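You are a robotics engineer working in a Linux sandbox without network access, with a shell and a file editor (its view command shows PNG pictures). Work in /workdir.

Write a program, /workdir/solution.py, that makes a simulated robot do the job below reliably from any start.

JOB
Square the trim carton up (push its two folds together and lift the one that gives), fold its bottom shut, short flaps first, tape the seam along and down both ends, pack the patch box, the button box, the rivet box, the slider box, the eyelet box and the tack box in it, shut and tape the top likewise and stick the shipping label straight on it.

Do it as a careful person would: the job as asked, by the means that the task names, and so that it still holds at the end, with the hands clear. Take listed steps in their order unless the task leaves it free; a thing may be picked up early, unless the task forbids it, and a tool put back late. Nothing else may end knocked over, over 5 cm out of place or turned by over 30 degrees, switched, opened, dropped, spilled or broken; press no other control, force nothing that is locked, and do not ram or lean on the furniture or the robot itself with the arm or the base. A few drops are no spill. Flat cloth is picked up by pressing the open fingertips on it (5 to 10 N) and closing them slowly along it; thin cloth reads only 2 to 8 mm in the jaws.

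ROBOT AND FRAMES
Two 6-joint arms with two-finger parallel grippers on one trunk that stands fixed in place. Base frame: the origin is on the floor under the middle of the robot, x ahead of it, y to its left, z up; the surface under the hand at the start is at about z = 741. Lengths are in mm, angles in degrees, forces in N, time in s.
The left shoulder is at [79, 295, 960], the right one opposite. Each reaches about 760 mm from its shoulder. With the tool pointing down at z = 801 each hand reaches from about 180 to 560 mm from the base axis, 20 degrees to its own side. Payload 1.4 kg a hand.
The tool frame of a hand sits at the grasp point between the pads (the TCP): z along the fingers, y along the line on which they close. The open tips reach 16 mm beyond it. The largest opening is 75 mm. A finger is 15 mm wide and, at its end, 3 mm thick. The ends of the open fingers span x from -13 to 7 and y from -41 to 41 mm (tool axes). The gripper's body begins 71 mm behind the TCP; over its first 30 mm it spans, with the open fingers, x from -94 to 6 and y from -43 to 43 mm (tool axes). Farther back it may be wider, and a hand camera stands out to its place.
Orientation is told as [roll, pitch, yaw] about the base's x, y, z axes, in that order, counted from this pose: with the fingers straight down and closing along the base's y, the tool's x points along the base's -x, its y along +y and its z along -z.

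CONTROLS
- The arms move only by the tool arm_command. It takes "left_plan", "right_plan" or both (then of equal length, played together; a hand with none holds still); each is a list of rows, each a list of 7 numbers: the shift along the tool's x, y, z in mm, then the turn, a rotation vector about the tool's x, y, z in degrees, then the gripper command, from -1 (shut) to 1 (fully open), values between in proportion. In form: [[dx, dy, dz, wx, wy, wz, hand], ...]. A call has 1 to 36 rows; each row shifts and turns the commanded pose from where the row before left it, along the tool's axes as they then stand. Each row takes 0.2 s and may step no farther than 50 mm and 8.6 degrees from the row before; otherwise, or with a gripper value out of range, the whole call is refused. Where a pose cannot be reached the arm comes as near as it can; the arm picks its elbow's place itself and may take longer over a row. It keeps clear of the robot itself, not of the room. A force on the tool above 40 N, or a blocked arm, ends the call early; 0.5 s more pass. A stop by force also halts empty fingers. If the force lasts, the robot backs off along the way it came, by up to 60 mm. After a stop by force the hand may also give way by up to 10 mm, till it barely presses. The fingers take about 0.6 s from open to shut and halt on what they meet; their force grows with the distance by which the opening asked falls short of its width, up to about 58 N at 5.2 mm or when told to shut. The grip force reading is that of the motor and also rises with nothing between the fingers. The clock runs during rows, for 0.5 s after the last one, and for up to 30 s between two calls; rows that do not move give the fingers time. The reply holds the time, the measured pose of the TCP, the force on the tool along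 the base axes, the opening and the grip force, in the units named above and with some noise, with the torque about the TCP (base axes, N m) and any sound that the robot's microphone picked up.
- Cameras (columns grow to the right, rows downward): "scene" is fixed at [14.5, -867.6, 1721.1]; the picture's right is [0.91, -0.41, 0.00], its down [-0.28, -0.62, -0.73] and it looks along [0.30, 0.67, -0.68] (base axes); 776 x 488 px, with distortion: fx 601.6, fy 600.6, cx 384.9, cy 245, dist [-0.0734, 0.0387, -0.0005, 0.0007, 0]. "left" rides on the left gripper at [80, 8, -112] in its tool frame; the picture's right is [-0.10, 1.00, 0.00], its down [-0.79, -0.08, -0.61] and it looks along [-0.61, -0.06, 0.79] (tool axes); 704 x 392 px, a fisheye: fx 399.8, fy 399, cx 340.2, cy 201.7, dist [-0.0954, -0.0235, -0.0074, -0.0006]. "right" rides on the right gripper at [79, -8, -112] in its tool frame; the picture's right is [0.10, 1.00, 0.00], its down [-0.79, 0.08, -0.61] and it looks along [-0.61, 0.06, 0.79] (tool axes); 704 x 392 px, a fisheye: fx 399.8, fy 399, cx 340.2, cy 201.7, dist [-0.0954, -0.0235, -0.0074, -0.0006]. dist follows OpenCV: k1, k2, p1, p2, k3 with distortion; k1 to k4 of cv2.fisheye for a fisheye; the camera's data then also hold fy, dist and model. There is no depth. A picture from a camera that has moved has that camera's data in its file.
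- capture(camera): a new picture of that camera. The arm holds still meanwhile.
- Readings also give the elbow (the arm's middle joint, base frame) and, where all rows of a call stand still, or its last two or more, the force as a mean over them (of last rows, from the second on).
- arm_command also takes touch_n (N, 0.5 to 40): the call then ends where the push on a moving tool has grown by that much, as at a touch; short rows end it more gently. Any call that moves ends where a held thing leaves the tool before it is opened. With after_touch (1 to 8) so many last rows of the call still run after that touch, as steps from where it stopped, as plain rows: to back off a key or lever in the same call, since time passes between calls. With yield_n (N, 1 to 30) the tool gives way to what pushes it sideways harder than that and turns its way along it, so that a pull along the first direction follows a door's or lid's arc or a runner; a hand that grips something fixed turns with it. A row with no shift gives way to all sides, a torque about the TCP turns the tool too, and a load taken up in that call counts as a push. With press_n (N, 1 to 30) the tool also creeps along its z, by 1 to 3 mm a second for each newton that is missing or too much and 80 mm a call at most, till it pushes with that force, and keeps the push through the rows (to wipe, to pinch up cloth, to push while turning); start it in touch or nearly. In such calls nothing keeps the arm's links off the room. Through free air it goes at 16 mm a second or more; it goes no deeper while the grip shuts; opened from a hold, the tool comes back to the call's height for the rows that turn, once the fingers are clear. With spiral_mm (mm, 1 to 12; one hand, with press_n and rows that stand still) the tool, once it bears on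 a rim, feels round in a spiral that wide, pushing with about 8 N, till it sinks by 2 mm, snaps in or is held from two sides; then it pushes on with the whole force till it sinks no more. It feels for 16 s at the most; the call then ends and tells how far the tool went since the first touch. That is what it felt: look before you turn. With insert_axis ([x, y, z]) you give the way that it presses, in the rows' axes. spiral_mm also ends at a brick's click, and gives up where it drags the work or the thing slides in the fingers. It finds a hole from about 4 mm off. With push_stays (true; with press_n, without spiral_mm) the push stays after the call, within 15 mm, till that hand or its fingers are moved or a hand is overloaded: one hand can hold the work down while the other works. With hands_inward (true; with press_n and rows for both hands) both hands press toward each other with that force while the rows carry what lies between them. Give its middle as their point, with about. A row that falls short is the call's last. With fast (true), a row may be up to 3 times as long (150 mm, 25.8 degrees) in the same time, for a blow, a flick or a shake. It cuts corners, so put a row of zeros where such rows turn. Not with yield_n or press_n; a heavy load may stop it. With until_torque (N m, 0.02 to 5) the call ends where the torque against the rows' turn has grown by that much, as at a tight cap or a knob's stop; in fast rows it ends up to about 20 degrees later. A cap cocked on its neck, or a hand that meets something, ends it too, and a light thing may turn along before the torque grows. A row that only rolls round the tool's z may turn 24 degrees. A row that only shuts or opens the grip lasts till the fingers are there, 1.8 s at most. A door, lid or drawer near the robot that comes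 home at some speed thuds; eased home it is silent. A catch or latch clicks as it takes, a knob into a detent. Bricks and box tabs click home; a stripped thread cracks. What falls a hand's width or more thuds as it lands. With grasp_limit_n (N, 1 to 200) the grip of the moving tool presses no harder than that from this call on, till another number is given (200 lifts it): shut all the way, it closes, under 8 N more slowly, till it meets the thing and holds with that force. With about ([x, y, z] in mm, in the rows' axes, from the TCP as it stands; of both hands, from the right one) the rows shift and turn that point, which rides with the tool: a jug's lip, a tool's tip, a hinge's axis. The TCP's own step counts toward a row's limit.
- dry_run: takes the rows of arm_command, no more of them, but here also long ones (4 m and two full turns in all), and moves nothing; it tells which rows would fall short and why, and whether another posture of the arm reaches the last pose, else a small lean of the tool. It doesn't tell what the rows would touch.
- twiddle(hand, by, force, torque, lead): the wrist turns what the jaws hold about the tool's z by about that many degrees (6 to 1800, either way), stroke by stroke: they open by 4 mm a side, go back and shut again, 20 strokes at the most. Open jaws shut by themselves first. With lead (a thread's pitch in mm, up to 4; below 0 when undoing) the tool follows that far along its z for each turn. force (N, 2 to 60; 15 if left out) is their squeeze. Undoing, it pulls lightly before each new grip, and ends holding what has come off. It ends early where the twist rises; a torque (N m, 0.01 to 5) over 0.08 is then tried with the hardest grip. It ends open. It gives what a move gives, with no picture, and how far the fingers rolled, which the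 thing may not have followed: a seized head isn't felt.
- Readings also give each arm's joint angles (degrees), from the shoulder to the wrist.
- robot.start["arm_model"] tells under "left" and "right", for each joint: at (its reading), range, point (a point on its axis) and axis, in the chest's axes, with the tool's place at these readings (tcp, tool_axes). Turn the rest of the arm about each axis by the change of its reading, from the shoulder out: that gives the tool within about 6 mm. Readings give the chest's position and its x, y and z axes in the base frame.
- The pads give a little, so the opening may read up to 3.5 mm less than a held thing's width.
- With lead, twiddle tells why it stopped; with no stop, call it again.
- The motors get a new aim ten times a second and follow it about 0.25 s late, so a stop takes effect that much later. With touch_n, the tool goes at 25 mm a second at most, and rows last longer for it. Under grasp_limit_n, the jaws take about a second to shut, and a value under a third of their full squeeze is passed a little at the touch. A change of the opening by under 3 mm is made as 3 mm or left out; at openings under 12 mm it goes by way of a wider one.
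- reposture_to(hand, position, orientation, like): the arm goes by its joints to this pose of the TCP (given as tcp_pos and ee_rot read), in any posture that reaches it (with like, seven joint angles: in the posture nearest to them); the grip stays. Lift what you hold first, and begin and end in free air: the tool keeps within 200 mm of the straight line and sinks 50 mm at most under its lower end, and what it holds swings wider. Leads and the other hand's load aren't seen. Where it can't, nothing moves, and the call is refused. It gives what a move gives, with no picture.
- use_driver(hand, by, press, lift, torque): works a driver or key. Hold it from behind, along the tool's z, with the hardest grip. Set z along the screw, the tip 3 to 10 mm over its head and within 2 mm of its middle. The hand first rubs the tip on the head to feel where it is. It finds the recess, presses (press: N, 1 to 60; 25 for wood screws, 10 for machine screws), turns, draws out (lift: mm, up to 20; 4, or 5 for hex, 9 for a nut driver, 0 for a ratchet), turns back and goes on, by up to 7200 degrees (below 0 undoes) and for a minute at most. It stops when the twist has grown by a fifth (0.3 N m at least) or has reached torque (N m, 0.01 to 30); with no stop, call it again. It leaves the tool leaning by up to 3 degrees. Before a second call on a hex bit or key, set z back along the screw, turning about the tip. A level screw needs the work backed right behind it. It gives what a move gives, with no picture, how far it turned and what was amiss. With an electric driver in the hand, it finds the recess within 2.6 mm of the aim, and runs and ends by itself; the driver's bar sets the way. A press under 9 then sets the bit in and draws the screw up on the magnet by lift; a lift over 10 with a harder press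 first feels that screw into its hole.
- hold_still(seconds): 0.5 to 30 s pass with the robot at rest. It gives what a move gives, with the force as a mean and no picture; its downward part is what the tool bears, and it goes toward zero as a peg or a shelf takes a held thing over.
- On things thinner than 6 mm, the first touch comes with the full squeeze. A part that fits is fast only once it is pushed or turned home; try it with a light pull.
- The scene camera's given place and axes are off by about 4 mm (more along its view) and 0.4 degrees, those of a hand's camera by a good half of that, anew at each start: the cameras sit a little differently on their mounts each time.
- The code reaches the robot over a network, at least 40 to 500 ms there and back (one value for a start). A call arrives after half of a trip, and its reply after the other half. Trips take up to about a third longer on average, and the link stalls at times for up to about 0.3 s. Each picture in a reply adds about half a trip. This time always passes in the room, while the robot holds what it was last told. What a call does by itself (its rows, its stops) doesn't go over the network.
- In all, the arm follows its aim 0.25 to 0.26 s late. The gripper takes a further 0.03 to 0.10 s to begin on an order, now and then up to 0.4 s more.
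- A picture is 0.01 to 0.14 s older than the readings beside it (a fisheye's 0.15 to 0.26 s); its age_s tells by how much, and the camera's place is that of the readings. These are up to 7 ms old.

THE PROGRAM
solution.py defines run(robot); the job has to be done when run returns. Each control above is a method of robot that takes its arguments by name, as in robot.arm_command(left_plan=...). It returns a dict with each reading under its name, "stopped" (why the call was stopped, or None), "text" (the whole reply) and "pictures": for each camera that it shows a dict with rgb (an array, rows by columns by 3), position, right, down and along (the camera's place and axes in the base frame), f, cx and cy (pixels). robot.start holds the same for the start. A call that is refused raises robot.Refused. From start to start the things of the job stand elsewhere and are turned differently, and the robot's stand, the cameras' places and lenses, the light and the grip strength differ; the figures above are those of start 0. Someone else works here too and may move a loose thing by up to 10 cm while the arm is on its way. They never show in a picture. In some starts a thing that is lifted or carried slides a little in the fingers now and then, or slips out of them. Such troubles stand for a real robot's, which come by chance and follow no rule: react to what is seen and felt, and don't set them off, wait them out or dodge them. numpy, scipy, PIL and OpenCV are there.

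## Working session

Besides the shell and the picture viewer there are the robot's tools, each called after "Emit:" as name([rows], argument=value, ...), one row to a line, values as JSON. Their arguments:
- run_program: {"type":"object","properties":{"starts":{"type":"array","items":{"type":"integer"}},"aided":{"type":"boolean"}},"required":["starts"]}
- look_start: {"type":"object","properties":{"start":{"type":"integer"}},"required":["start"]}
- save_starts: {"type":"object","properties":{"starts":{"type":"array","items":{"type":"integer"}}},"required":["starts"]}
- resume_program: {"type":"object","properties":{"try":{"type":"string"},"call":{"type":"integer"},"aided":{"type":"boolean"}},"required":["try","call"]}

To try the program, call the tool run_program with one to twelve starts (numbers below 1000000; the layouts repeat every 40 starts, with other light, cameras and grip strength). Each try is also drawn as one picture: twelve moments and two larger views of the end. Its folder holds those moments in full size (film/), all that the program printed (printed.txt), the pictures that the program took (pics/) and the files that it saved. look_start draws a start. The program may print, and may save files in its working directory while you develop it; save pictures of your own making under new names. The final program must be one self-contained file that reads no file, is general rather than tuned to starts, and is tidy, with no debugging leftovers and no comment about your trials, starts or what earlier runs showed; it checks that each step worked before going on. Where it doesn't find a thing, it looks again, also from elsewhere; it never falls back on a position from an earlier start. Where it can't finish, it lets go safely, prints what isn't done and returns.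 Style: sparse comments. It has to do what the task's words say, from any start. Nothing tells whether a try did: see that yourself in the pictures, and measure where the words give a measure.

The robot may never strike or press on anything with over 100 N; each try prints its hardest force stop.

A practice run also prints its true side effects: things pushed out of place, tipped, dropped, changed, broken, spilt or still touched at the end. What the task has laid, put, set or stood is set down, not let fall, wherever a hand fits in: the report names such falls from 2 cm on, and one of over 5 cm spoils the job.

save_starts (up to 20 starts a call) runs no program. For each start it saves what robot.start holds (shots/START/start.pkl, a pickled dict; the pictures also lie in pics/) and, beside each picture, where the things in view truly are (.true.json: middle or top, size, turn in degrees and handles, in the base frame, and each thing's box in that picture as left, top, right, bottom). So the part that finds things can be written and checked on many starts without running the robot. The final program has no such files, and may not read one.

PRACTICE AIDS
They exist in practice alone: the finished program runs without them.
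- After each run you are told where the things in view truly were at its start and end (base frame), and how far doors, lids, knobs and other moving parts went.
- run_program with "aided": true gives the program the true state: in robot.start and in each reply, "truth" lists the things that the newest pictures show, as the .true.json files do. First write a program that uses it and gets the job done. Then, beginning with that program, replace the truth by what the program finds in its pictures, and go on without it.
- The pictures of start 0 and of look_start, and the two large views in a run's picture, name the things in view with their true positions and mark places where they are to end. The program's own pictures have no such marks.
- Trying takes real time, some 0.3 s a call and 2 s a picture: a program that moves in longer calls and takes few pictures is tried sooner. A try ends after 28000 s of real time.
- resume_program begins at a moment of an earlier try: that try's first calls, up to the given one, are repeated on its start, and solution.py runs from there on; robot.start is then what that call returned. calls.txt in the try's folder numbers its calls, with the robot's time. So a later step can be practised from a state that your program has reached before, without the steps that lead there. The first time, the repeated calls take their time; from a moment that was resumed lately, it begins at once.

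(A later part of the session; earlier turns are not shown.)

View /workdir/tmp/a.png

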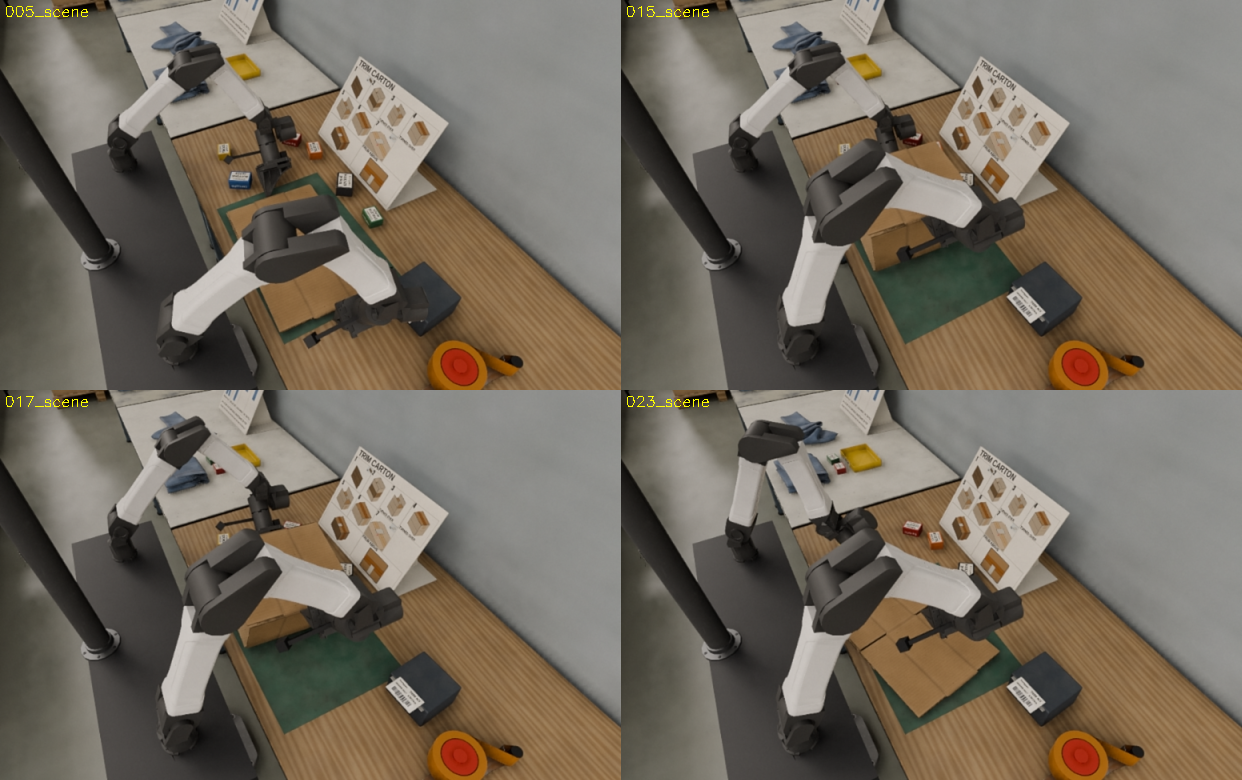

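```bash
cd /workdir; cat >> dev.py <<'EOF'
def tri(obs):
    A=np.zeros((3,3)); b=np.zeros(3)
    for c,uv in obs:
        d=c.rays(np.array([uv],float))[0]; M=np.eye(3)-np.outer(d,d); A+=M; b+=M@c.p
    X=np.linalg.solve(A,b)
    return X,[float(np.linalg.norm(c.project(X)-uv).round(1)) for c,uv in obs]
EOF
python3 -c "
from dev import *
C=lambda s:Cam(start(s)['pictures']['scene'])
print(tri([(C(4),(285,402)),(C(3),(284,410)),(C(0),(358,458))]))
print(tri([(C(4),(285,421)),(C(3),(287,428))]))
print(tri([(C(4),(120,455)),(C(3),(157,432))]))
a=load('runs/005_start0/pics/004_right'); b=load('runs/004_start0/pics/018_right')
print(a.p,a.R)
ims=[]
for c in (a,b):
    im=(255*(c.rgb[130:,80:600]/255.)**0.5).astype(np.uint8)
    im=cv2.resize(im,None,fx=2,fy=2,interpolation=cv2.INTER_CUBIC)
    for x in range(100,600,50): cv2.putText(im,str(x),((x-80)*2,12),0,0.4,(0,255,255),1); im[::6,(x-80)*2]=(0,255,255)
    for y in range(150,392,50): cv2.putText(im,str(y),(0,(y-130)*2),0,0.4,(0,255,255),1); im[(y-130)*2,::6]=(0,255,255)
    ims.append(im)
save('tmp/a.png',ims,1)
"
python3 crop.py tmp/b.png 2.6 shots/1/pics/000_scene.png:250,0,490,250 shots/2/pics/000_scene.png:240,20,440,270 runs/003_start0/pics/005_scene.png:320,130,520,350
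```

```text
(array([ 162.8, -399.1,  789.3]), [4.1, 2.8, 6.2])
(array([ 154.5, -424.6,  773.4]), [4.4, 3.3])
(array([-109.6, -381.7,  770.4]), [2.7, 1.9])
[ 413.5 -424.6  872.9] [[-0.2  0.8  0.6]
 [ 0.9 -0.1  0.4]
 [ 0.4  0.6 -0.7]]
```

View /workdir/tmp/a.png

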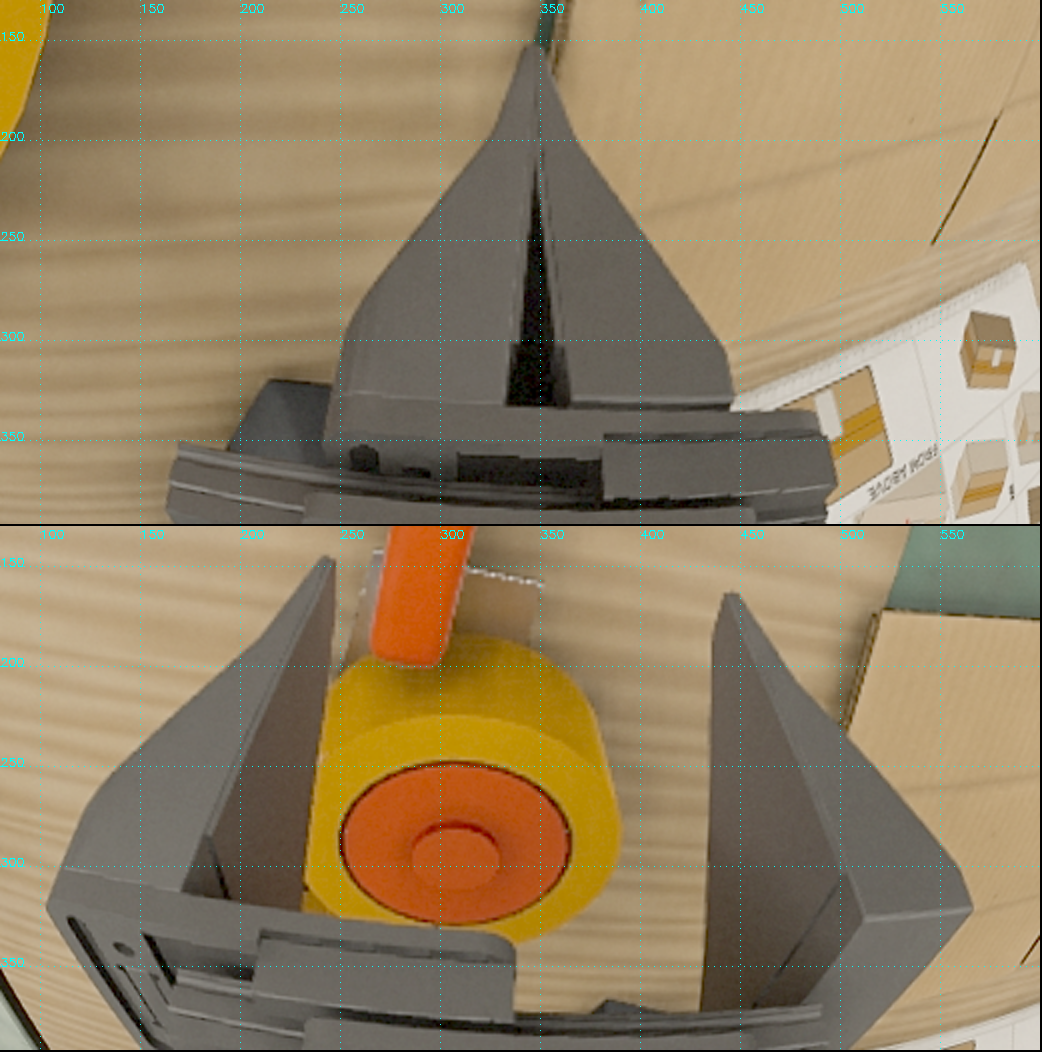

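View /workdir/tmp/b.png

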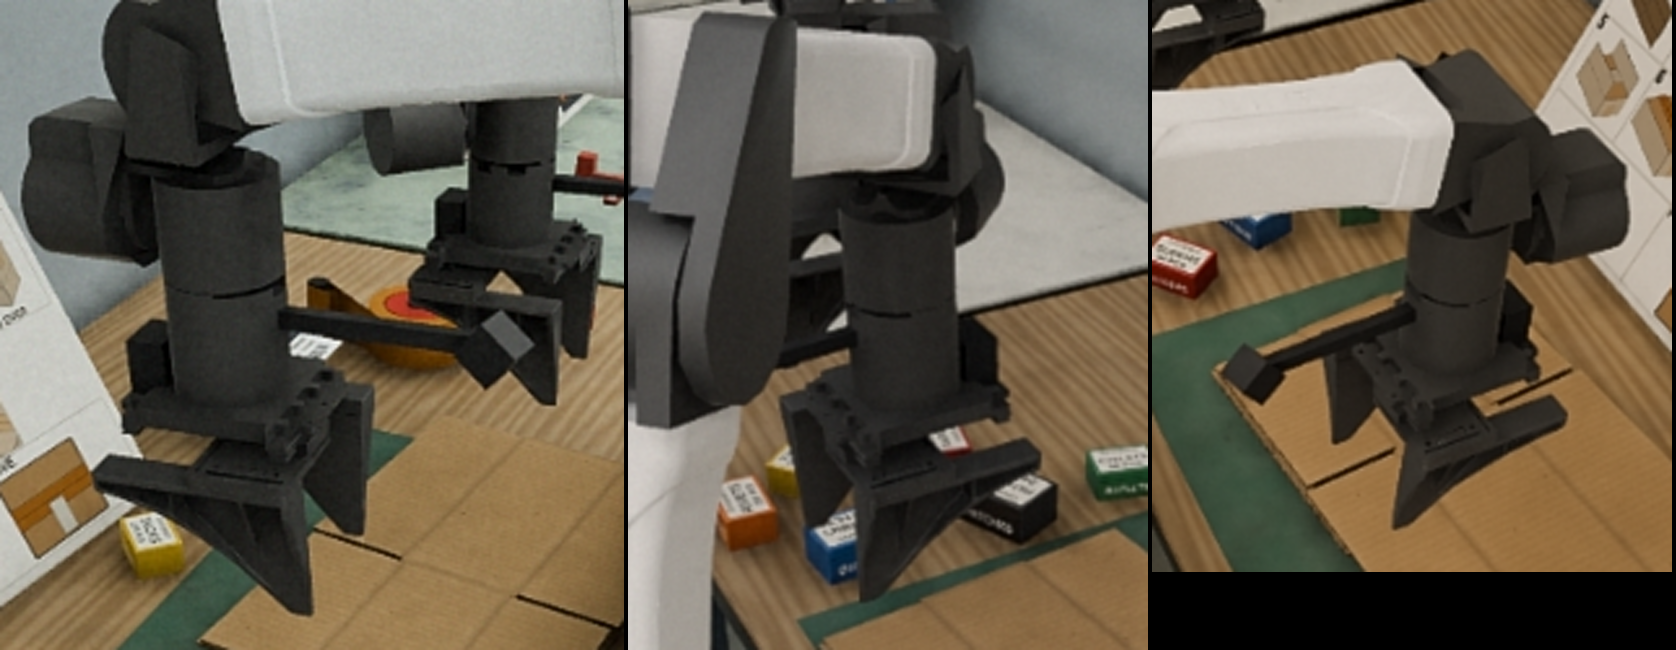

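```bash
cd /workdir; python3 -c "
from dev import *
def tc(dy):
    return Cam(dict(rgb=np.zeros((392,704,3)),position=[79,-8+dy,-112],right=[0.10,0.995,0],down=[-0.787,0.077,-0.612],along=[-0.61,0.061,0.79],f=399.8,fy=399,cx=340.2,cy=201.7,dist=[-0.0954,-0.0235,-0.0074,-0.0006],model='fisheye'))
for n,a,b in [('tip',(341,154),(238,146)),('knee1',(325,201),(210,186)),('knee2',(256,288),(125,268)),('base',(245,328),(103,322)),('base in',(333,332),(172,313))]:
    print(n,tri([(tc(0),a),(tc(37.5),b)]))
"
cat > t2.py <<'EOF'

def run(robot):
    b = Bot(robot)
    t = b.truth["trim carton"]
    O = V(*t["centre"][:2], 741); yaw = t["yaw"] + 90
    u = rz(yaw) @ V(0, -1, 0); w = rz(yaw) @ V(1, 0, 0)
    P = lambda a, c, h: O + u * a + w * c + EZ * h
    RL = rz(yaw) @ rpy(-45, 0, 0)
    RR = rz(yaw) @ rpy(35, 0, 0)
    g = 40 / 37.5 - 1
    low = lambda p, R: tip(p + R[:, 1] * 20, R, g)
    b.go(left=tip(P(-135, -5, 70), RL), right=low(P(305, -5, 70), RR))
    b.go(left=tip(P(-135, -5, -10), RL), right=low(P(305, -5, -7), RR), step=15)
    b.go(left=tip(P(-115, -5, -10), RL), right=low(P(265, -5, -3), RR), step=8)
    b.snap("scene"); b.snap("right")
    C = lambda a, r: P(120 + r * math.cos(math.radians(a)), -5, 4 + r * math.sin(math.radians(a)))
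    for a in [15, 25, 35, 45, 55, 70, 88]:
        b.go(right=tip(C(a, 140) + V(0,15,0), rz(yaw) @ rpy(35+a/8, 0, 0), g), step=6)
    b.snap("scene"); b.snap("right")
    b.go(right=tip(C(100, 130) + V(0,10,0), rz(yaw) @ rpy(35, 0, 0), g), step=6)
    b.go(left=tip(P(-200, -5, 80), RL))
    b.go(left=tip(P(-200, -5, 230), rpy(0,0,0)))
    b.snap("scene"); b.snap("left")
EOF
cat base.py bot0.py t2.py > solution.py
```

```text
tip (array([ 6.2, -0.4, 10.5]), [0.3, 0.3])
knee1 (array([  3.5,  -5.1, -12.8]), [3.1, 3.0])
knee2 (array([  3.3, -21.1, -50.6]), [0.7, 0.6])
base (array([  5.7, -20.9, -67.8]), [11.7, 10.3])
base in (array([  5.1,  -2.2, -63.2]), [0.1, 0.1])
```

Emit:
run_program(starts=[7], aided=true)

```text
start 7: the program ran to its end; ended at 29 s after 19 calls; force stops 1, the hardest at 41 N; side effects: tc carton back is still touched; tc carton right is still touched; picture: runs/009_start7/film.png
truly, at the start (base frame, mm): trim carton middle [406.0, -35.0, 743.0], turned -93.0 degrees; patch box middle [633.0, 15.0, 759.0], turned -124.0 degrees; trim carton inside top [361.0, -33.0, 829.0], turned -93.0 degrees; button box middle [359.0, 185.0, 757.0], turned 148.0 degrees; rivet box middle [633.0, 206.0, 755.0], turned -108.0 degrees; slider box middle [594.0, 301.0, 755.0], turned -48.0 degrees; eyelet box middle [635.0, -131.0, 754.0], turned 81.0 degrees; tack box middle [361.0, 346.0, 754.0], turned 72.0 degrees; shipping label middle [516.0, -414.0, 815.0], turned -85.0 degrees; trim carton front bottom flap middle [312.0, -30.0, 743.0], turned to 0.0 degrees (shut 90.0, open 0.0); trim carton left bottom flap middle [318.0, 5.0, 750.0], turned to 0.0 degrees (shut 90.0, open 0.0); trim carton left wall middle [408.0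, 1.0, 750.0], turned to 2.0 degrees (shut 90.0, open 0.0); trim carton back bottom flap middle [305.0, -200.0, 753.0], turned to 0.0 degrees (shut 90.0, open 0.0); trim carton back wall middle [398.0, -204.0, 753.0], turned to 178.0 degrees (shut 90.0, open 0.0); trim carton right bottom flap middle [307.0, -235.0, 746.0], turned to -0.0 degrees (shut 90.0, open 0.0); trim carton right wall middle [397.0, -240.0, 746.0], turned to 2.0 degrees (shut 90.0, open 0.0)
truly, at the end (base frame, mm): patch box middle [633.0, 15.0, 759.0], turned -124.0 degrees; trim carton inside top [366.0, 45.0, 880.0], turned -89.0 degrees; button box middle [359.0, 185.0, 757.0], turned 148.0 degrees; rivet box middle [633.0, 206.0, 755.0], turned -108.0 degrees; slider box middle [594.0, 301.0, 755.0], turned -48.0 degrees; eyelet box middle [635.0, -131.0, 754.0], turned 81.0 degrees; tack box middle [361.0, 346.0, 754.0], turned 72.0 degrees; shipping label middle [516.0, -414.0, 815.0], turned -85.0 degrees; trim carton right wall middle [415.0, -173.0, 918.0], turned to 2.0 degrees (shut 90.0, open 0.0); trim carton back wall middle [414.0, -139.0, 905.0], turned to 178.0 degrees (shut 90.0, open 0.0); trim carton right top flap middle [505.0, -171.0, 917.0], turned to -0.0 degrees (shut 90.0, open 0.0); trim carton right bottom flap middle [325.0, -174.0, 918.0], turned to -0.0 degrees (shut 90.0, open 0.0); trim carton back top flap middle [508.0, -137.0, 905.0], turned to 0.0 degrees (shut 90.0, open 0.0); trim carton back bottom flap middle [320.0, -141.0, 905.0], turned to 0.0 degrees (shut 90.0, open 0.0); trim carton front top flap middle [505.0, 1.0, 806.0], turned to -0.0 degrees (shut 90.0, open 0.0); trim carton left wall middle [411.0, 33.0, 793.0], turned to 2.0 degrees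 (shut 90.0, open 0.0)
truly, parts that move: trim carton front bottom flap turns from 90 (shut) to 0 (open) degrees: 0 at the start, 0 to 0 on the way, -0 at the end; trim carton left bottom flap turns from 90 (shut) to 0 (open) degrees: 0 at the start, 0 to 0 on the way, 0 at the end; trim carton left wall turns from 90 (shut) to 0 (open) degrees: 2 at the start, 2 to 2.9 on the way, 2 at the end; trim carton back bottom flap turns from 90 (shut) to 0 (open) degrees: 0 at the start, 0 to 0 on the way, 0 at the end; trim carton back wall turns from 90 (shut) to 0 (open) degrees: 178 at the start, 177.1 to 178 on the way, 178 at the end; trim carton right bottom flap turns from 90 (shut) to 0 (open) degrees: -0 at the start, -0 to -0 on the way, -0 at the end; trim carton right wall turns from 90 (shut) to 0 (open) degrees: 2 at the start, 2 to 2.9 on the way, 2 at the end; trim carton right top flap turns from 90 (shut) to 0 (open) degrees: -0 at the start, -0 to -0 on the way, -0 at the end
```

```bash
cd /workdir; R=$(ls -d runs/* | tail -1); cat $R/log.txt; python3 mont.py tmp/a.png 3 0.6 $(ls $R/pics/*.png | tail -n 6)
```

```text
l 3 409,111,822 -45,0,-3 e -2,-1,2 1,0,0 F -4,0,1 w 0.0  
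r 3 385,-332,836 35,0,-3 e 0,0,0 -1,0,0 F -4,2,0 w 40.2  
    [406.0, -35.0, 743.0] -93.0 0 bw=178 lw=2 rw=2
l 5 409,111,742 -45,0,-3 e -1,-1,5 1,0,0 F -1,-1,4 w 0.0  
r 5 385,-332,759 35,0,-3 e 3,-2,10 -1,0,0 F 0,-1,6 w 39.8  
    [406.0, -35.0, 743.0] -93.0 0 bw=178 lw=2 rw=2
l 7 408,91,742 -45,0,-3 e 2,1,5 0,0,0 F -4,2,2 w 0.0  
r 7 388,-292,763 35,0,-3 e 3,-32,4 -5,0,-1 F -1,-11,9 w 40.2  
    [406.0, -35.0, 743.0] -93.0 0 bw=178 lw=2 rw=2
r 10 387,-284,794 37,0,-3 e 1,-19,-14 -5,0,1 F -1,-4,-2 w 40.6  
    [406.0, -28.0, 745.0] -93.0 1 bw=178 lw=2 rw=2
r 11 388,-276,817 38,0,-3 e 1,-25,-16 -6,0,0 F 0,-6,-1 w 40.6  
    [406.0, -28.0, 751.0] -93.0 4 bw=178 lw=2 rw=2
r 13 388,-264,838 39,0,-3 e 1,-17,-11 -4,0,0 F 2,-5,1 w 40.2  
    [407.0, -26.0, 765.0] -93.0 11 bw=178 lw=2 rw=2
r 15 389,-249,856 41,0,-3 e 2,-23,-11 -5,-1,0 F -1,-7,-1 w 40.6  
    [407.0, -25.0, 772.0] -92.0 14 bw=178 lw=2 rw=2
r 17 390,-230,872 42,0,-3 e 7,-30,-9 -6,-2,-1 F -1,-10,2 w 41.0  
    [409.0, -22.0, 779.0] -92.0 17 bw=178 lw=2 rw=2
r 19 392,-198,888 44,0,-3 e 8,-25,1 -3,-2,-1 F 0,-10,4 w 41.0  
    [409.0, -15.0, 792.0] -92.0 24 bw=178 lw=2 rw=2
r 21 394,-156,896 46,0,-3 e 16,-50,3 -7,-4,-4 F 2,-24,11 w 41.3  
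    [412.0, -9.0, 796.0] -91.0 26 bw=177 lw=3 rw=3
r 24 395,-131,886 35,0,-3 e 24,-62,41 -2,-7,-3 F 2,-1,2 w 40.2 stopped in row 5 (right hand): the force on the tool passed its limit  
    [411.0, -1.0, 806.0] -89.0 32 bw=178 lw=2 rw=2
l 26 412,176,832 -45,0,-3 e -2,10,-1 1,1,0 F 0,-1,-2 w 0.0  
    [411.0, -1.0, 806.0] -89.0 32 bw=178 lw=2 rw=2
l 28 411,165,987 0,0,0 e 9,9,5 0,-3,0 F -5,2,-2 w 0.0  
    [411.0, 0.0, 806.0] -89.0 32 bw=178 lw=2 rw=2
```

View /workdir/tmp/a.png

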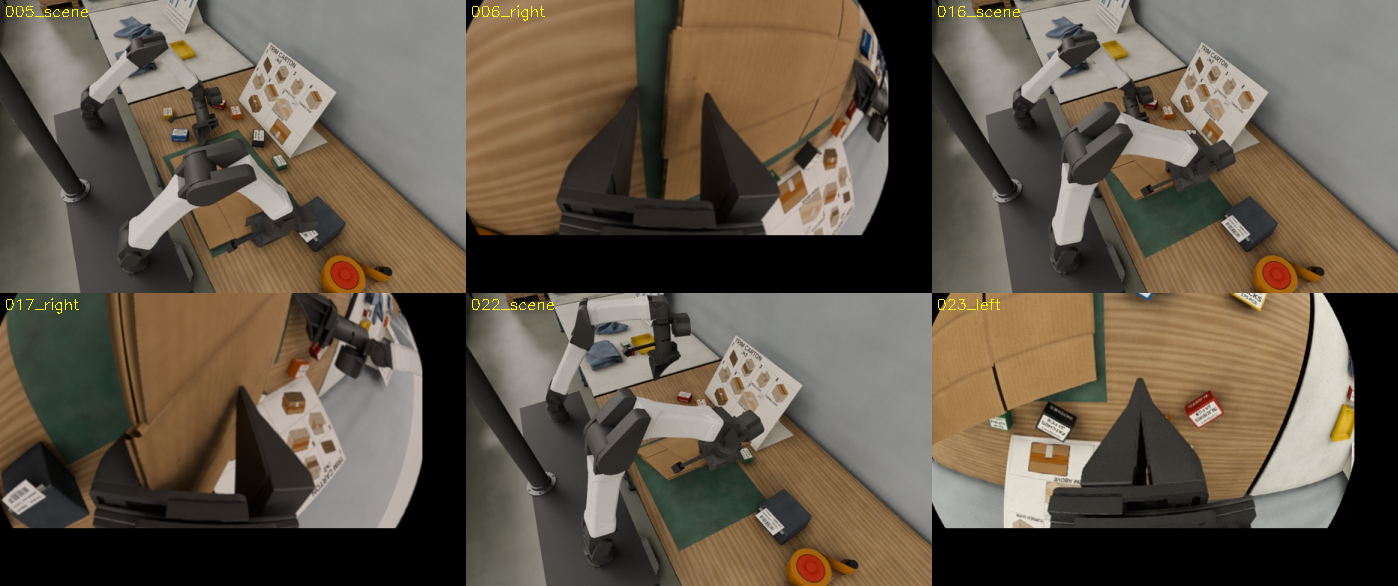

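```bash
cd /workdir; cat > t2.py <<'EOF'

def run(robot):
    b = Bot(robot)
    t = b.truth["trim carton"]
    O = V(*t["centre"][:2], 741); yaw = t["yaw"] + 90
    u = rz(yaw) @ V(0, -1, 0); w = rz(yaw) @ V(1, 0, 0)
    P = lambda a, c, h: O + u * a + w * c + EZ * h
    RL = rz(yaw) @ rpy(-45, 0, 0)
    RR = lambda r: rz(yaw) @ rpy(r, 0, 0)
    g = 50 / 37.5 - 1
    low = lambda p, R: tip(p + R[:, 1] * 25, R, g)
    b.go(left=tip(P(-135, -5, 70), RL), right=low(P(305, -5, 70), RR(22)))
    b.go(left=tip(P(-135, -5, -10), RL), right=low(P(305, -5, -7), RR(22)), step=15)
    b.go(left=tip(P(-110, -5, -10), RL), right=low(P(268, -5, -3), RR(24)), step=8)
    b.snap("scene"); b.snap("right")
    for a,h,r in [(262,40,25),(255,70,26),(235,75,29),(215,75,32),(195,90,35),(195,130,35),(170,145,35),(130,150,35)]:
        b.go(right=low(P(a,-5,h), RR(r)), step=6)
        if a in (255,215,170): b.snap("right")
    b.snap("scene"); b.snap("right")
EOF
cat base.py bot0.py t2.py > solution.py
```

```text
(no output)
```

Emit:
run_program(starts=[7], aided=true)

```text
start 7: the program ran to its end; ended at 25 s after 18 calls; force stops 0; side effects: tc carton back is still touched; tc carton left is still touched; tc carton right is still touched; picture: runs/010_start7/film.png
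truly, at the start (base frame, mm): trim carton middle [406.0, -35.0, 743.0], turned -93.0 degrees; patch box middle [633.0, 15.0, 759.0], turned -124.0 degrees; trim carton inside top [361.0, -33.0, 829.0], turned -93.0 degrees; button box middle [359.0, 185.0, 757.0], turned 148.0 degrees; rivet box middle [633.0, 206.0, 755.0], turned -108.0 degrees; slider box middle [594.0, 301.0, 755.0], turned -48.0 degrees; eyelet box middle [635.0, -131.0, 754.0], turned 81.0 degrees; tack box middle [361.0, 346.0, 754.0], turned 72.0 degrees; shipping label middle [516.0, -414.0, 815.0], turned -85.0 degrees; trim carton front bottom flap middle [312.0, -30.0, 743.0], turned to 0.0 degrees (shut 90.0, open 0.0); trim carton left bottom flap middle [318.0, 5.0, 750.0], turned to 0.0 degrees (shut 90.0, open 0.0); trim carton left wall middle [408.0, 1.0, 750.0], turned to 2.0 degrees (shut 90.0, open 0.0); trim carton back bottom flap middle [305.0, -200.0, 753.0], turned to 0.0 degrees (shut 90.0, open 0.0); trim carton back wall middle [398.0, -204.0, 753.0], turned to 178.0 degrees (shut 90.0, open 0.0); trim carton right bottom flap middle [307.0, -235.0, 746.0], turned to -0.0 degrees (shut 90.0, open 0.0); trim carton right wall middle [397.0, -240.0, 746.0], turned to 2.0 degrees (shut 90.0, open 0.0)
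truly, at the end (base frame, mm): trim carton middle [410.0, -6.0, 805.0], turned -91.0 degrees; patch box middle [633.0, 15.0, 759.0], turned -124.0 degrees; trim carton inside top [367.0, 40.0, 880.0], turned -91.0 degrees; button box middle [359.0, 185.0, 757.0], turned 148.0 degrees; rivet box middle [633.0, 206.0, 755.0], turned -108.0 degrees; slider box middle [594.0, 301.0, 755.0], turned -48.0 degrees; eyelet box middle [635.0, -131.0, 754.0], turned 81.0 degrees; tack box middle [361.0, 346.0, 754.0], turned 72.0 degrees; shipping label middle [516.0, -414.0, 815.0], turned -85.0 degrees; trim carton right wall middle [405.0, -181.0, 913.0], turned to 2.0 degrees (shut 90.0, open 0.0); trim carton back wall middle [406.0, -147.0, 901.0], turned to 178.0 degrees (shut 90.0, open 0.0); trim carton right bottom flap middle [316.0, -178.0, 913.0], turned to -0.0 degrees (shut 90.0, open 0.0); trim carton left wall middle [411.0, 27.0, 793.0], turned to 2.0 degrees (shut 90.0, open 0.0); trim carton right top flap middle [495.0, -183.0, 913.0], turned to -0.0 degrees (shut 90.0, open 0.0); trim carton back bottom flap middle [313.0, -144.0, 901.0], turned to 0.0 degrees (shut 90.0, open 0.0); trim carton back top flap middle [500.0, -150.0, 900.0], turned to 0.0 degrees (shut 90.0, open 0.0)
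truly, parts that move: trim carton front bottom flap turns from 90 (shut) to 0 (open) degrees: 0 at the start, 0 to 0 on the way, 0 at the end; trim carton left bottom flap turns from 90 (shut) to 0 (open) degrees: 0 at the start, 0 to 0 on the way, 0 at the end; trim carton left wall turns from 90 (shut) to 0 (open) degrees: 2 at the start, 2 to 2 on the way, 2 at the end; trim carton back bottom flap turns from 90 (shut) to 0 (open) degrees: 0 at the start, 0 to 0 on the way, 0 at the end; trim carton back wall turns from 90 (shut) to 0 (open) degrees: 178 at the start, 177.9 to 178 on the way, 178 at the end; trim carton right bottom flap turns from 90 (shut) to 0 (open) degrees: -0 at the start, -0 to -0 on the way, -0 at the end; trim carton right wall turns from 90 (shut) to 0 (open) degrees: 2 at the start, 2 to 2 on the way, 2 at the end; trim carton right top flap turns from 90 (shut) to 0 (open) degrees: -0 at the start, -0 to -0 on the way, -0 at the end
```

```bash
cd /workdir; R=$(ls -d runs/* | tail -1); tail -n +7 $R/log.txt; python3 mont.py tmp/a.png 3 0.6 $(ls $R/pics/*.png | tail -n 6)
```

```text
l 6 407,86,742 -45,0,-3 e 1,1,6 0,0,0 F -2,2,1 w 0.0  
r 6 388,-286,763 24,0,-3 e 2,-30,1 -6,0,0 F -2,-7,6 w 50.3  
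    [406.0, -35.0, 743.0] -92.0 0 bw=178 lw=2 rw=2
r 10 388,-281,806 25,0,-3 e -3,-18,-11 -4,0,0 F -1,-3,-1 w 50.3  
    [404.0, -34.0, 751.0] -93.0 4 bw=178 lw=2 rw=2
r 12 388,-274,836 26,0,-3 e -2,-21,-11 -5,0,0 F 0,-5,-1 w 50.3  
    [405.0, -33.0, 760.0] -93.0 8 bw=178 lw=2 rw=2
r 14 389,-255,842 29,0,-3 e 0,-35,-14 -8,0,0 F 2,-9,-1 w 50.7  
    [406.0, -30.0, 761.0] -93.0 9 bw=178 lw=2 rw=2
r 15 390,-237,843 32,0,-3 e 6,-48,-15 -11,-2,0 F 2,-13,0 w 51.1  
    [409.0, -25.0, 761.0] -92.0 8 bw=178 lw=2 rw=2
r 17 391,-218,858 35,0,-3 e 8,-61,-21 -14,-3,-1 F 0,-14,1 w 51.1  
    [410.0, -20.0, 763.0] -91.0 10 bw=178 lw=2 rw=2
r 20 391,-218,898 35,0,-3 e 2,-25,-12 -6,-1,0 F -2,-5,-1 w 50.3  
    [408.0, -14.0, 787.0] -92.0 21 bw=178 lw=2 rw=2
r 21 393,-193,913 35,0,-3 e -1,-12,-7 -2,0,0 F -1,-5,0 w 50.3  
    [408.0, -9.0, 800.0] -92.0 28 bw=178 lw=2 rw=2
r 24 395,-153,918 35,0,-3 e 5,-43,1 -6,-2,-2 F -1,-18,8 w 51.1  
    [410.0, -6.0, 805.0] -91.0 31 bw=178 lw=2 rw=2
```

View /workdir/tmp/a.png

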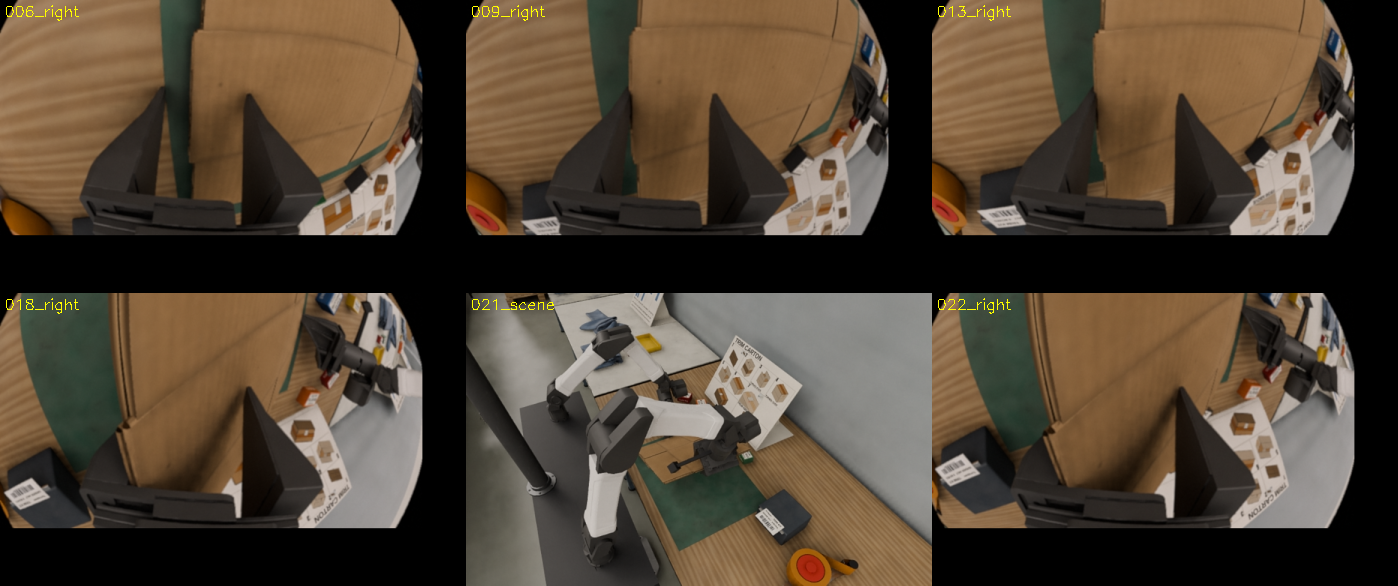

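```bash
cd /workdir; cat > t2.py <<'EOF'

def run(robot):
    b = Bot(robot)
    t = b.truth["trim carton"]
    O = V(*t["centre"][:2], 741); yaw = t["yaw"] + 90
    u = rz(yaw) @ V(0, -1, 0); w = rz(yaw) @ V(1, 0, 0)
    P = lambda a, c, h: O + u * a + w * c + EZ * h
    RR = lambda r: rz(yaw) @ rpy(r, 0, 0)
    b.go(left=tip(P(-135, -5, 70), RR(-19)), right=tip(P(305, -5, 70), RR(8)))
    b.go(left=tip(P(-135, -5, -10), RR(-19)), right=tip(P(305, -5, -7), RR(8)), step=15)
    b.go(left=tip(P(-110, -5, -10), RR(-19)), right=tip(P(268, -5, -3), RR(12)), step=8)
    b.snap("scene"); b.snap("right")
    b.go(right=tip(P(258,-5,65), RR(10)), step=6)
    for k in range(1,10):
        b.go(left=tip(P(-110+k*5, -5, -10), RR(-19-k)), right=tip(P(258-k*10,-5,65), RR(10+k*2.2)), step=4)
        if max(b.truth[n]["now"] for n in ("trim carton left wall",)) > 8: break
    b.snap("right"); b.snap("left")
EOF
cat base.py bot0.py t2.py > solution.py
```

```text
(no output)
```

Emit:
run_program(starts=[7,15,18], aided=true)

```text
start 7: the program ran to its end; ended at 23 s after 16 calls; force stops 0; side effects: tc carton is still touched; tc carton right is still touched; tc carton left is still touched; picture: runs/011_start7/film.png
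truly, at the start (base frame, mm): trim carton middle [406.0, -35.0, 743.0], turned -93.0 degrees; patch box middle [633.0, 15.0, 759.0], turned -124.0 degrees; trim carton inside top [361.0, -33.0, 829.0], turned -93.0 degrees; button box middle [359.0, 185.0, 757.0], turned 148.0 degrees; rivet box middle [633.0, 206.0, 755.0], turned -108.0 degrees; slider box middle [594.0, 301.0, 755.0], turned -48.0 degrees; eyelet box middle [635.0, -131.0, 754.0], turned 81.0 degrees; tack box middle [361.0, 346.0, 754.0], turned 72.0 degrees; shipping label middle [516.0, -414.0, 815.0], turned -85.0 degrees; trim carton front bottom flap middle [312.0, -30.0, 743.0], turned to 0.0 degrees (shut 90.0, open 0.0); trim carton left bottom flap middle [318.0, 5.0, 750.0], turned to 0.0 degrees (shut 90.0, open 0.0); trim carton left wall middle [408.0, 1.0, 750.0], turned to 2.0 degrees (shut 90.0, open 0.0); trim carton back bottom flap middle [305.0, -200.0, 753.0], turned to 0.0 degrees (shut 90.0, open 0.0); trim carton back wall middle [398.0, -204.0, 753.0], turned to 178.0 degrees (shut 90.0, open 0.0); trim carton right bottom flap middle [307.0, -235.0, 746.0], turned to -0.0 degrees (shut 90.0, open 0.0); trim carton right wall middle [397.0, -240.0, 746.0], turned to 2.0 degrees (shut 90.0, open 0.0)
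truly, at the end (base frame, mm): trim carton middle [412.0, -25.0, 743.0], turned -90.0 degrees; patch box middle [633.0, 15.0, 759.0], turned -124.0 degrees; trim carton inside top [367.0, -25.0, 830.0], turned -90.0 degrees; button box middle [359.0, 185.0, 757.0], turned 148.0 degrees; rivet box middle [633.0, 206.0, 755.0], turned -108.0 degrees; slider box middle [594.0, 301.0, 755.0], turned -48.0 degrees; eyelet box middle [635.0, -131.0, 754.0], turned 81.0 degrees; tack box middle [361.0, 346.0, 754.0], turned 72.0 degrees; shipping label middle [516.0, -414.0, 815.0], turned -85.0 degrees; trim carton left wall middle [412.0, 16.0, 777.0], turned to 20.3 degrees (shut 90.0, open 0.0); trim carton right wall middle [411.0, -225.0, 772.0], turned to 20.3 degrees (shut 90.0, open 0.0); trim carton left bottom flap middle [322.0, 17.0, 777.0], turned to -0.0 degrees (shut 90.0, open 0.0); trim carton back wall middle [411.0, -184.0, 805.0], turned to 159.7 degrees (shut 90.0, open 0.0); trim carton right bottom flap middle [321.0, -225.0, 772.0], turned to -0.0 degrees (shut 90.0, open 0.0); trim carton left top flap middle [502.0, 16.0, 777.0], turned to 0.0 degrees (shut 90.0, open 0.0); trim carton back bottom flap middle [318.0, -184.0, 805.0], turned to -0.0 degrees (shut 90.0, open 0.0)
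truly, parts that move: trim carton front bottom flap turns from 90 (shut) to 0 (open) degrees: 0 at the start, 0 to 0 on the way, 0 at the end; trim carton left bottom flap turns from 90 (shut) to 0 (open) degrees: 0 at the start, 0 to 0 on the way, -0 at the end; trim carton left wall turns from 90 (shut) to 0 (open) degrees: 2 at the start, 2 to 20.3 on the way, 20.3 at the end; trim carton back bottom flap turns from 90 (shut) to 0 (open) degrees: 0 at the start, 0 to 0 on the way, -0 at the end; trim carton back wall turns from 90 (shut) to 0 (open) degrees: 178 at the start, 159.7 to 178 on the way, 159.7 at the end; trim carton right bottom flap turns from 90 (shut) to 0 (open) degrees: -0 at the start, -0 to -0 on the way, -0 at the end; trim carton right wall turns from 90 (shut) to 0 (open) degrees: 2 at the start, 2 to 20.3 on the way, 20.3 at the end; trim carton right top flap turns from 90 (shut) to 0 (open) degrees: -0 at the start, -0 to -0 on the way, -0 at the end

start 15: the program ran to its end; ended at 24 s after 17 calls; force stops 0; side effects: tc carton right is still touched; tc carton left is still touched; picture: runs/011_start15/film.png
truly, at the start (base frame, mm): trim carton middle [383.0, -143.0, 743.0], turned -97.0 degrees; patch box middle [408.0, 67.0, 758.0], turned 130.0 degrees; trim carton inside top [338.0, -138.0, 829.0], turned -97.0 degrees; button box middle [364.0, 294.0, 757.0], turned -103.0 degrees; rivet box middle [553.0, 278.0, 755.0], turned 169.0 degrees; slider box middle [357.0, 181.0, 755.0], turned -97.0 degrees; eyelet box middle [567.0, 108.0, 754.0], turned 56.0 degrees; tack box middle [284.0, 94.0, 754.0], turned 168.0 degrees; shipping label middle [540.0, -513.0, 815.0], turned -80.0 degrees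; trim carton left bottom flap middle [297.0, -98.0, 750.0], turned to 0.0 degrees (shut 90.0, open 0.0); trim carton front bottom flap middle [289.0, -132.0, 743.0], turned to 0.0 degrees (shut 90.0, open 0.0); trim carton left wall middle [387.0, -108.0, 750.0], turned to 2.0 degrees (shut 90.0, open 0.0); trim carton back bottom flap middle [270.0, -301.0, 753.0], turned to 0.0 degrees (shut 90.0, open 0.0); trim carton left top flap middle [476.0, -118.0, 750.0], turned to 0.0 degrees (shut 90.0, open 0.0); trim carton back wall middle [363.0, -312.0, 753.0], turned to 178.0 degrees (shut 90.0, open 0.0); trim carton front top flap middle [476.0, -154.0, 743.0], turned to 0.0 degrees (shut 90.0, open 0.0)
truly, at the end (base frame, mm): trim carton middle [393.0, -129.0, 759.0], turned -92.0 degrees; patch box middle [408.0, 67.0, 758.0], turned 130.0 degrees; trim carton inside top [349.0, -115.0, 845.0], turned -92.0 degrees; button box middle [364.0, 294.0, 757.0], turned -103.0 degrees; rivet box middle [553.0, 278.0, 755.0], turned 169.0 degrees; slider box middle [357.0, 181.0, 755.0], turned -97.0 degrees; eyelet box middle [567.0, 108.0, 754.0], turned 56.0 degrees; tack box middle [284.0, 94.0, 754.0], turned 168.0 degrees; shipping label middle [540.0, -513.0, 815.0], turned -80.0 degrees; trim carton left wall middle [395.0, -93.0, 761.0], turned to 2.0 degrees (shut 90.0, open 0.0); trim carton right wall middle [384.0, -332.0, 790.0], turned to 2.0 degrees (shut 90.0, open 0.0); trim carton left top flap middle [484.0, -97.0, 761.0], turned to 0.0 degrees (shut 90.0, open 0.0); trim carton back wall middle [386.0, -296.0, 792.0], turned to 178.0 degrees (shut 90.0, open 0.0); trim carton right bottom flap middle [295.0, -328.0, 790.0], turned to -0.0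 degrees (shut 90.0, open 0.0); trim carton left bottom flap middle [305.0, -89.0, 761.0], turned to 0.0 degrees (shut 90.0, open 0.0); trim carton front top flap middle [487.0, -133.0, 759.0], turned to 0.0 degrees (shut 90.0, open 0.0)
truly, parts that move: trim carton left bottom flap turns from 90 (shut) to 0 (open) degrees: 0 at the start, 0 to 0 on the way, 0 at the end; trim carton front bottom flap turns from 90 (shut) to 0 (open) degrees: 0 at the start, 0 to 0 on the way, 0 at the end; trim carton left wall turns from 90 (shut) to 0 (open) degrees: 2 at the start, 2 to 2 on the way, 2 at the end; trim carton back bottom flap turns from 90 (shut) to 0 (open) degrees: 0 at the start, 0 to 0 on the way, 0 at the end; trim carton left top flap turns from 90 (shut) to 0 (open) degrees: 0 at the start, 0 to 0 on the way, 0 at the end; trim carton back wall turns from 90 (shut) to 0 (open) degrees: 178 at the start, 178 to 178 on the way, 178 at the end; trim carton front top flap turns from 90 (shut) to 0 (open) degrees: 0 at the start, 0 to 0 on the way, 0 at the end; trim carton right wall turns from 90 (shut) to 0 (open) degrees: 2 at the start, 2 to 2 on the way, 2 at the end

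start 18: the program ran to its end; ended at 21 s after 17 calls; force stops 1, the hardest at 43 N; side effects: none; picture: runs/011_start18/film.png
truly, at the start (base frame, mm): trim carton middle [313.0, 43.0, 743.0], turned -87.0 degrees; patch box middle [592.0, 93.0, 758.0], turned -125.0 degrees; trim carton inside top [268.0, 41.0, 829.0], turned -87.0 degrees; button box middle [339.0, 318.0, 757.0], turned 113.0 degrees; rivet box middle [425.0, 262.0, 755.0], turned 68.0 degrees; slider box middle [246.0, 385.0, 755.0], turned -112.0 degrees; eyelet box middle [523.0, 315.0, 754.0], turned -140.0 degrees; tack box middle [605.0, 199.0, 754.0], turned 75.0 degrees; shipping label middle [516.0, -362.0, 815.0], turned -82.0 degrees; trim carton back bottom flap middle [227.0, -132.0, 753.0], turned to 0.0 degrees (shut 90.0, open 0.0); trim carton back wall middle [321.0, -127.0, 753.0], turned to 178.0 degrees (shut 90.0, open 0.0); trim carton front bottom flap middle [219.0, 38.0, 743.0], turned to 0.0 degrees (shut 90.0, open 0.0); trim carton left bottom flap middle [221.0, 73.0, 750.0], turned to 0.0 degrees (shut 90.0, open 0.0); trim carton left wall middle [311.0, 78.0, 750.0], turned to 2.0 degrees (shut 90.0, open 0.0); trim carton back top flap middle [415.0, -123.0, 753.0], turned to 0.0 degrees (shut 90.0, open 0.0); trim carton front top flap middle [407.0, 47.0, 743.0], turned to 0.0 degrees (shut 90.0, open 0.0)
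truly, at the end (base frame, mm): trim carton middle [310.0, 51.0, 743.0], turned -89.0 degrees; patch box middle [592.0, 93.0, 758.0], turned -125.0 degrees; trim carton inside top [266.0, 50.0, 829.0], turned -89.0 degrees; button box middle [339.0, 318.0, 757.0], turned 113.0 degrees; rivet box middle [425.0, 262.0, 755.0], turned 68.0 degrees; slider box middle [246.0, 385.0, 755.0], turned -112.0 degrees; eyelet box middle [523.0, 315.0, 754.0], turned -140.0 degrees; tack box middle [605.0, 199.0, 754.0], turned 75.0 degrees; shipping label middle [516.0, -362.0, 815.0], turned -82.0 degrees; trim carton right wall middle [315.0, -154.0, 746.0], turned to 2.0 degrees (shut 90.0, open 0.0); trim carton left wall middle [309.0, 87.0, 750.0], turned to 2.0 degrees (shut 90.0, open 0.0); trim carton back wall middle [314.0, -118.0, 753.0], turned to 178.0 degrees (shut 90.0, open 0.0); trim carton left top flap middle [399.0, 89.0, 749.0], turned to 0.2 degrees (shut 90.0, open 0.0); trim carton right bottom flap middle [225.0, -156.0, 746.0], turned to 0.0 degrees (shut 90.0, open 0.0); trim carton left bottom flap middle [219.0, 85.0, 750.0], turned to 0.1 degrees (shut 90.0, open 0.0); trim carton back bottom flap middle [220.0, -120.0, 752.0], turned to 0.3 degrees (shut 90.0, open 0.0)
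truly, parts that move: trim carton back bottom flap turns from 90 (shut) to 0 (open) degrees: 0 at the start, 0 to 0.3 on the way, 0.3 at the end; trim carton back wall turns from 90 (shut) to 0 (open) degrees: 178 at the start, 178 to 178 on the way, 178 at the end; trim carton front bottom flap turns from 90 (shut) to 0 (open) degrees: 0 at the start, 0 to 0 on the way, 0 at the end; trim carton left bottom flap turns from 90 (shut) to 0 (open) degrees: 0 at the start, 0 to 0.1 on the way, 0.1 at the end; trim carton left wall turns from 90 (shut) to 0 (open) degrees: 2 at the start, 2 to 2 on the way, 2 at the end; trim carton back top flap turns from 90 (shut) to 0 (open) degrees: 0 at the start, 0 to 0 on the way, 0 at the end; trim carton front top flap turns from 90 (shut) to 0 (open) degrees: 0 at the start, 0 to 0 on the way, 0 at the end; trim carton left top flap turns from 90 (shut) to 0 (open) degrees: 0 at the start, 0 to 0.2 on the way, 0.2 at the end
```

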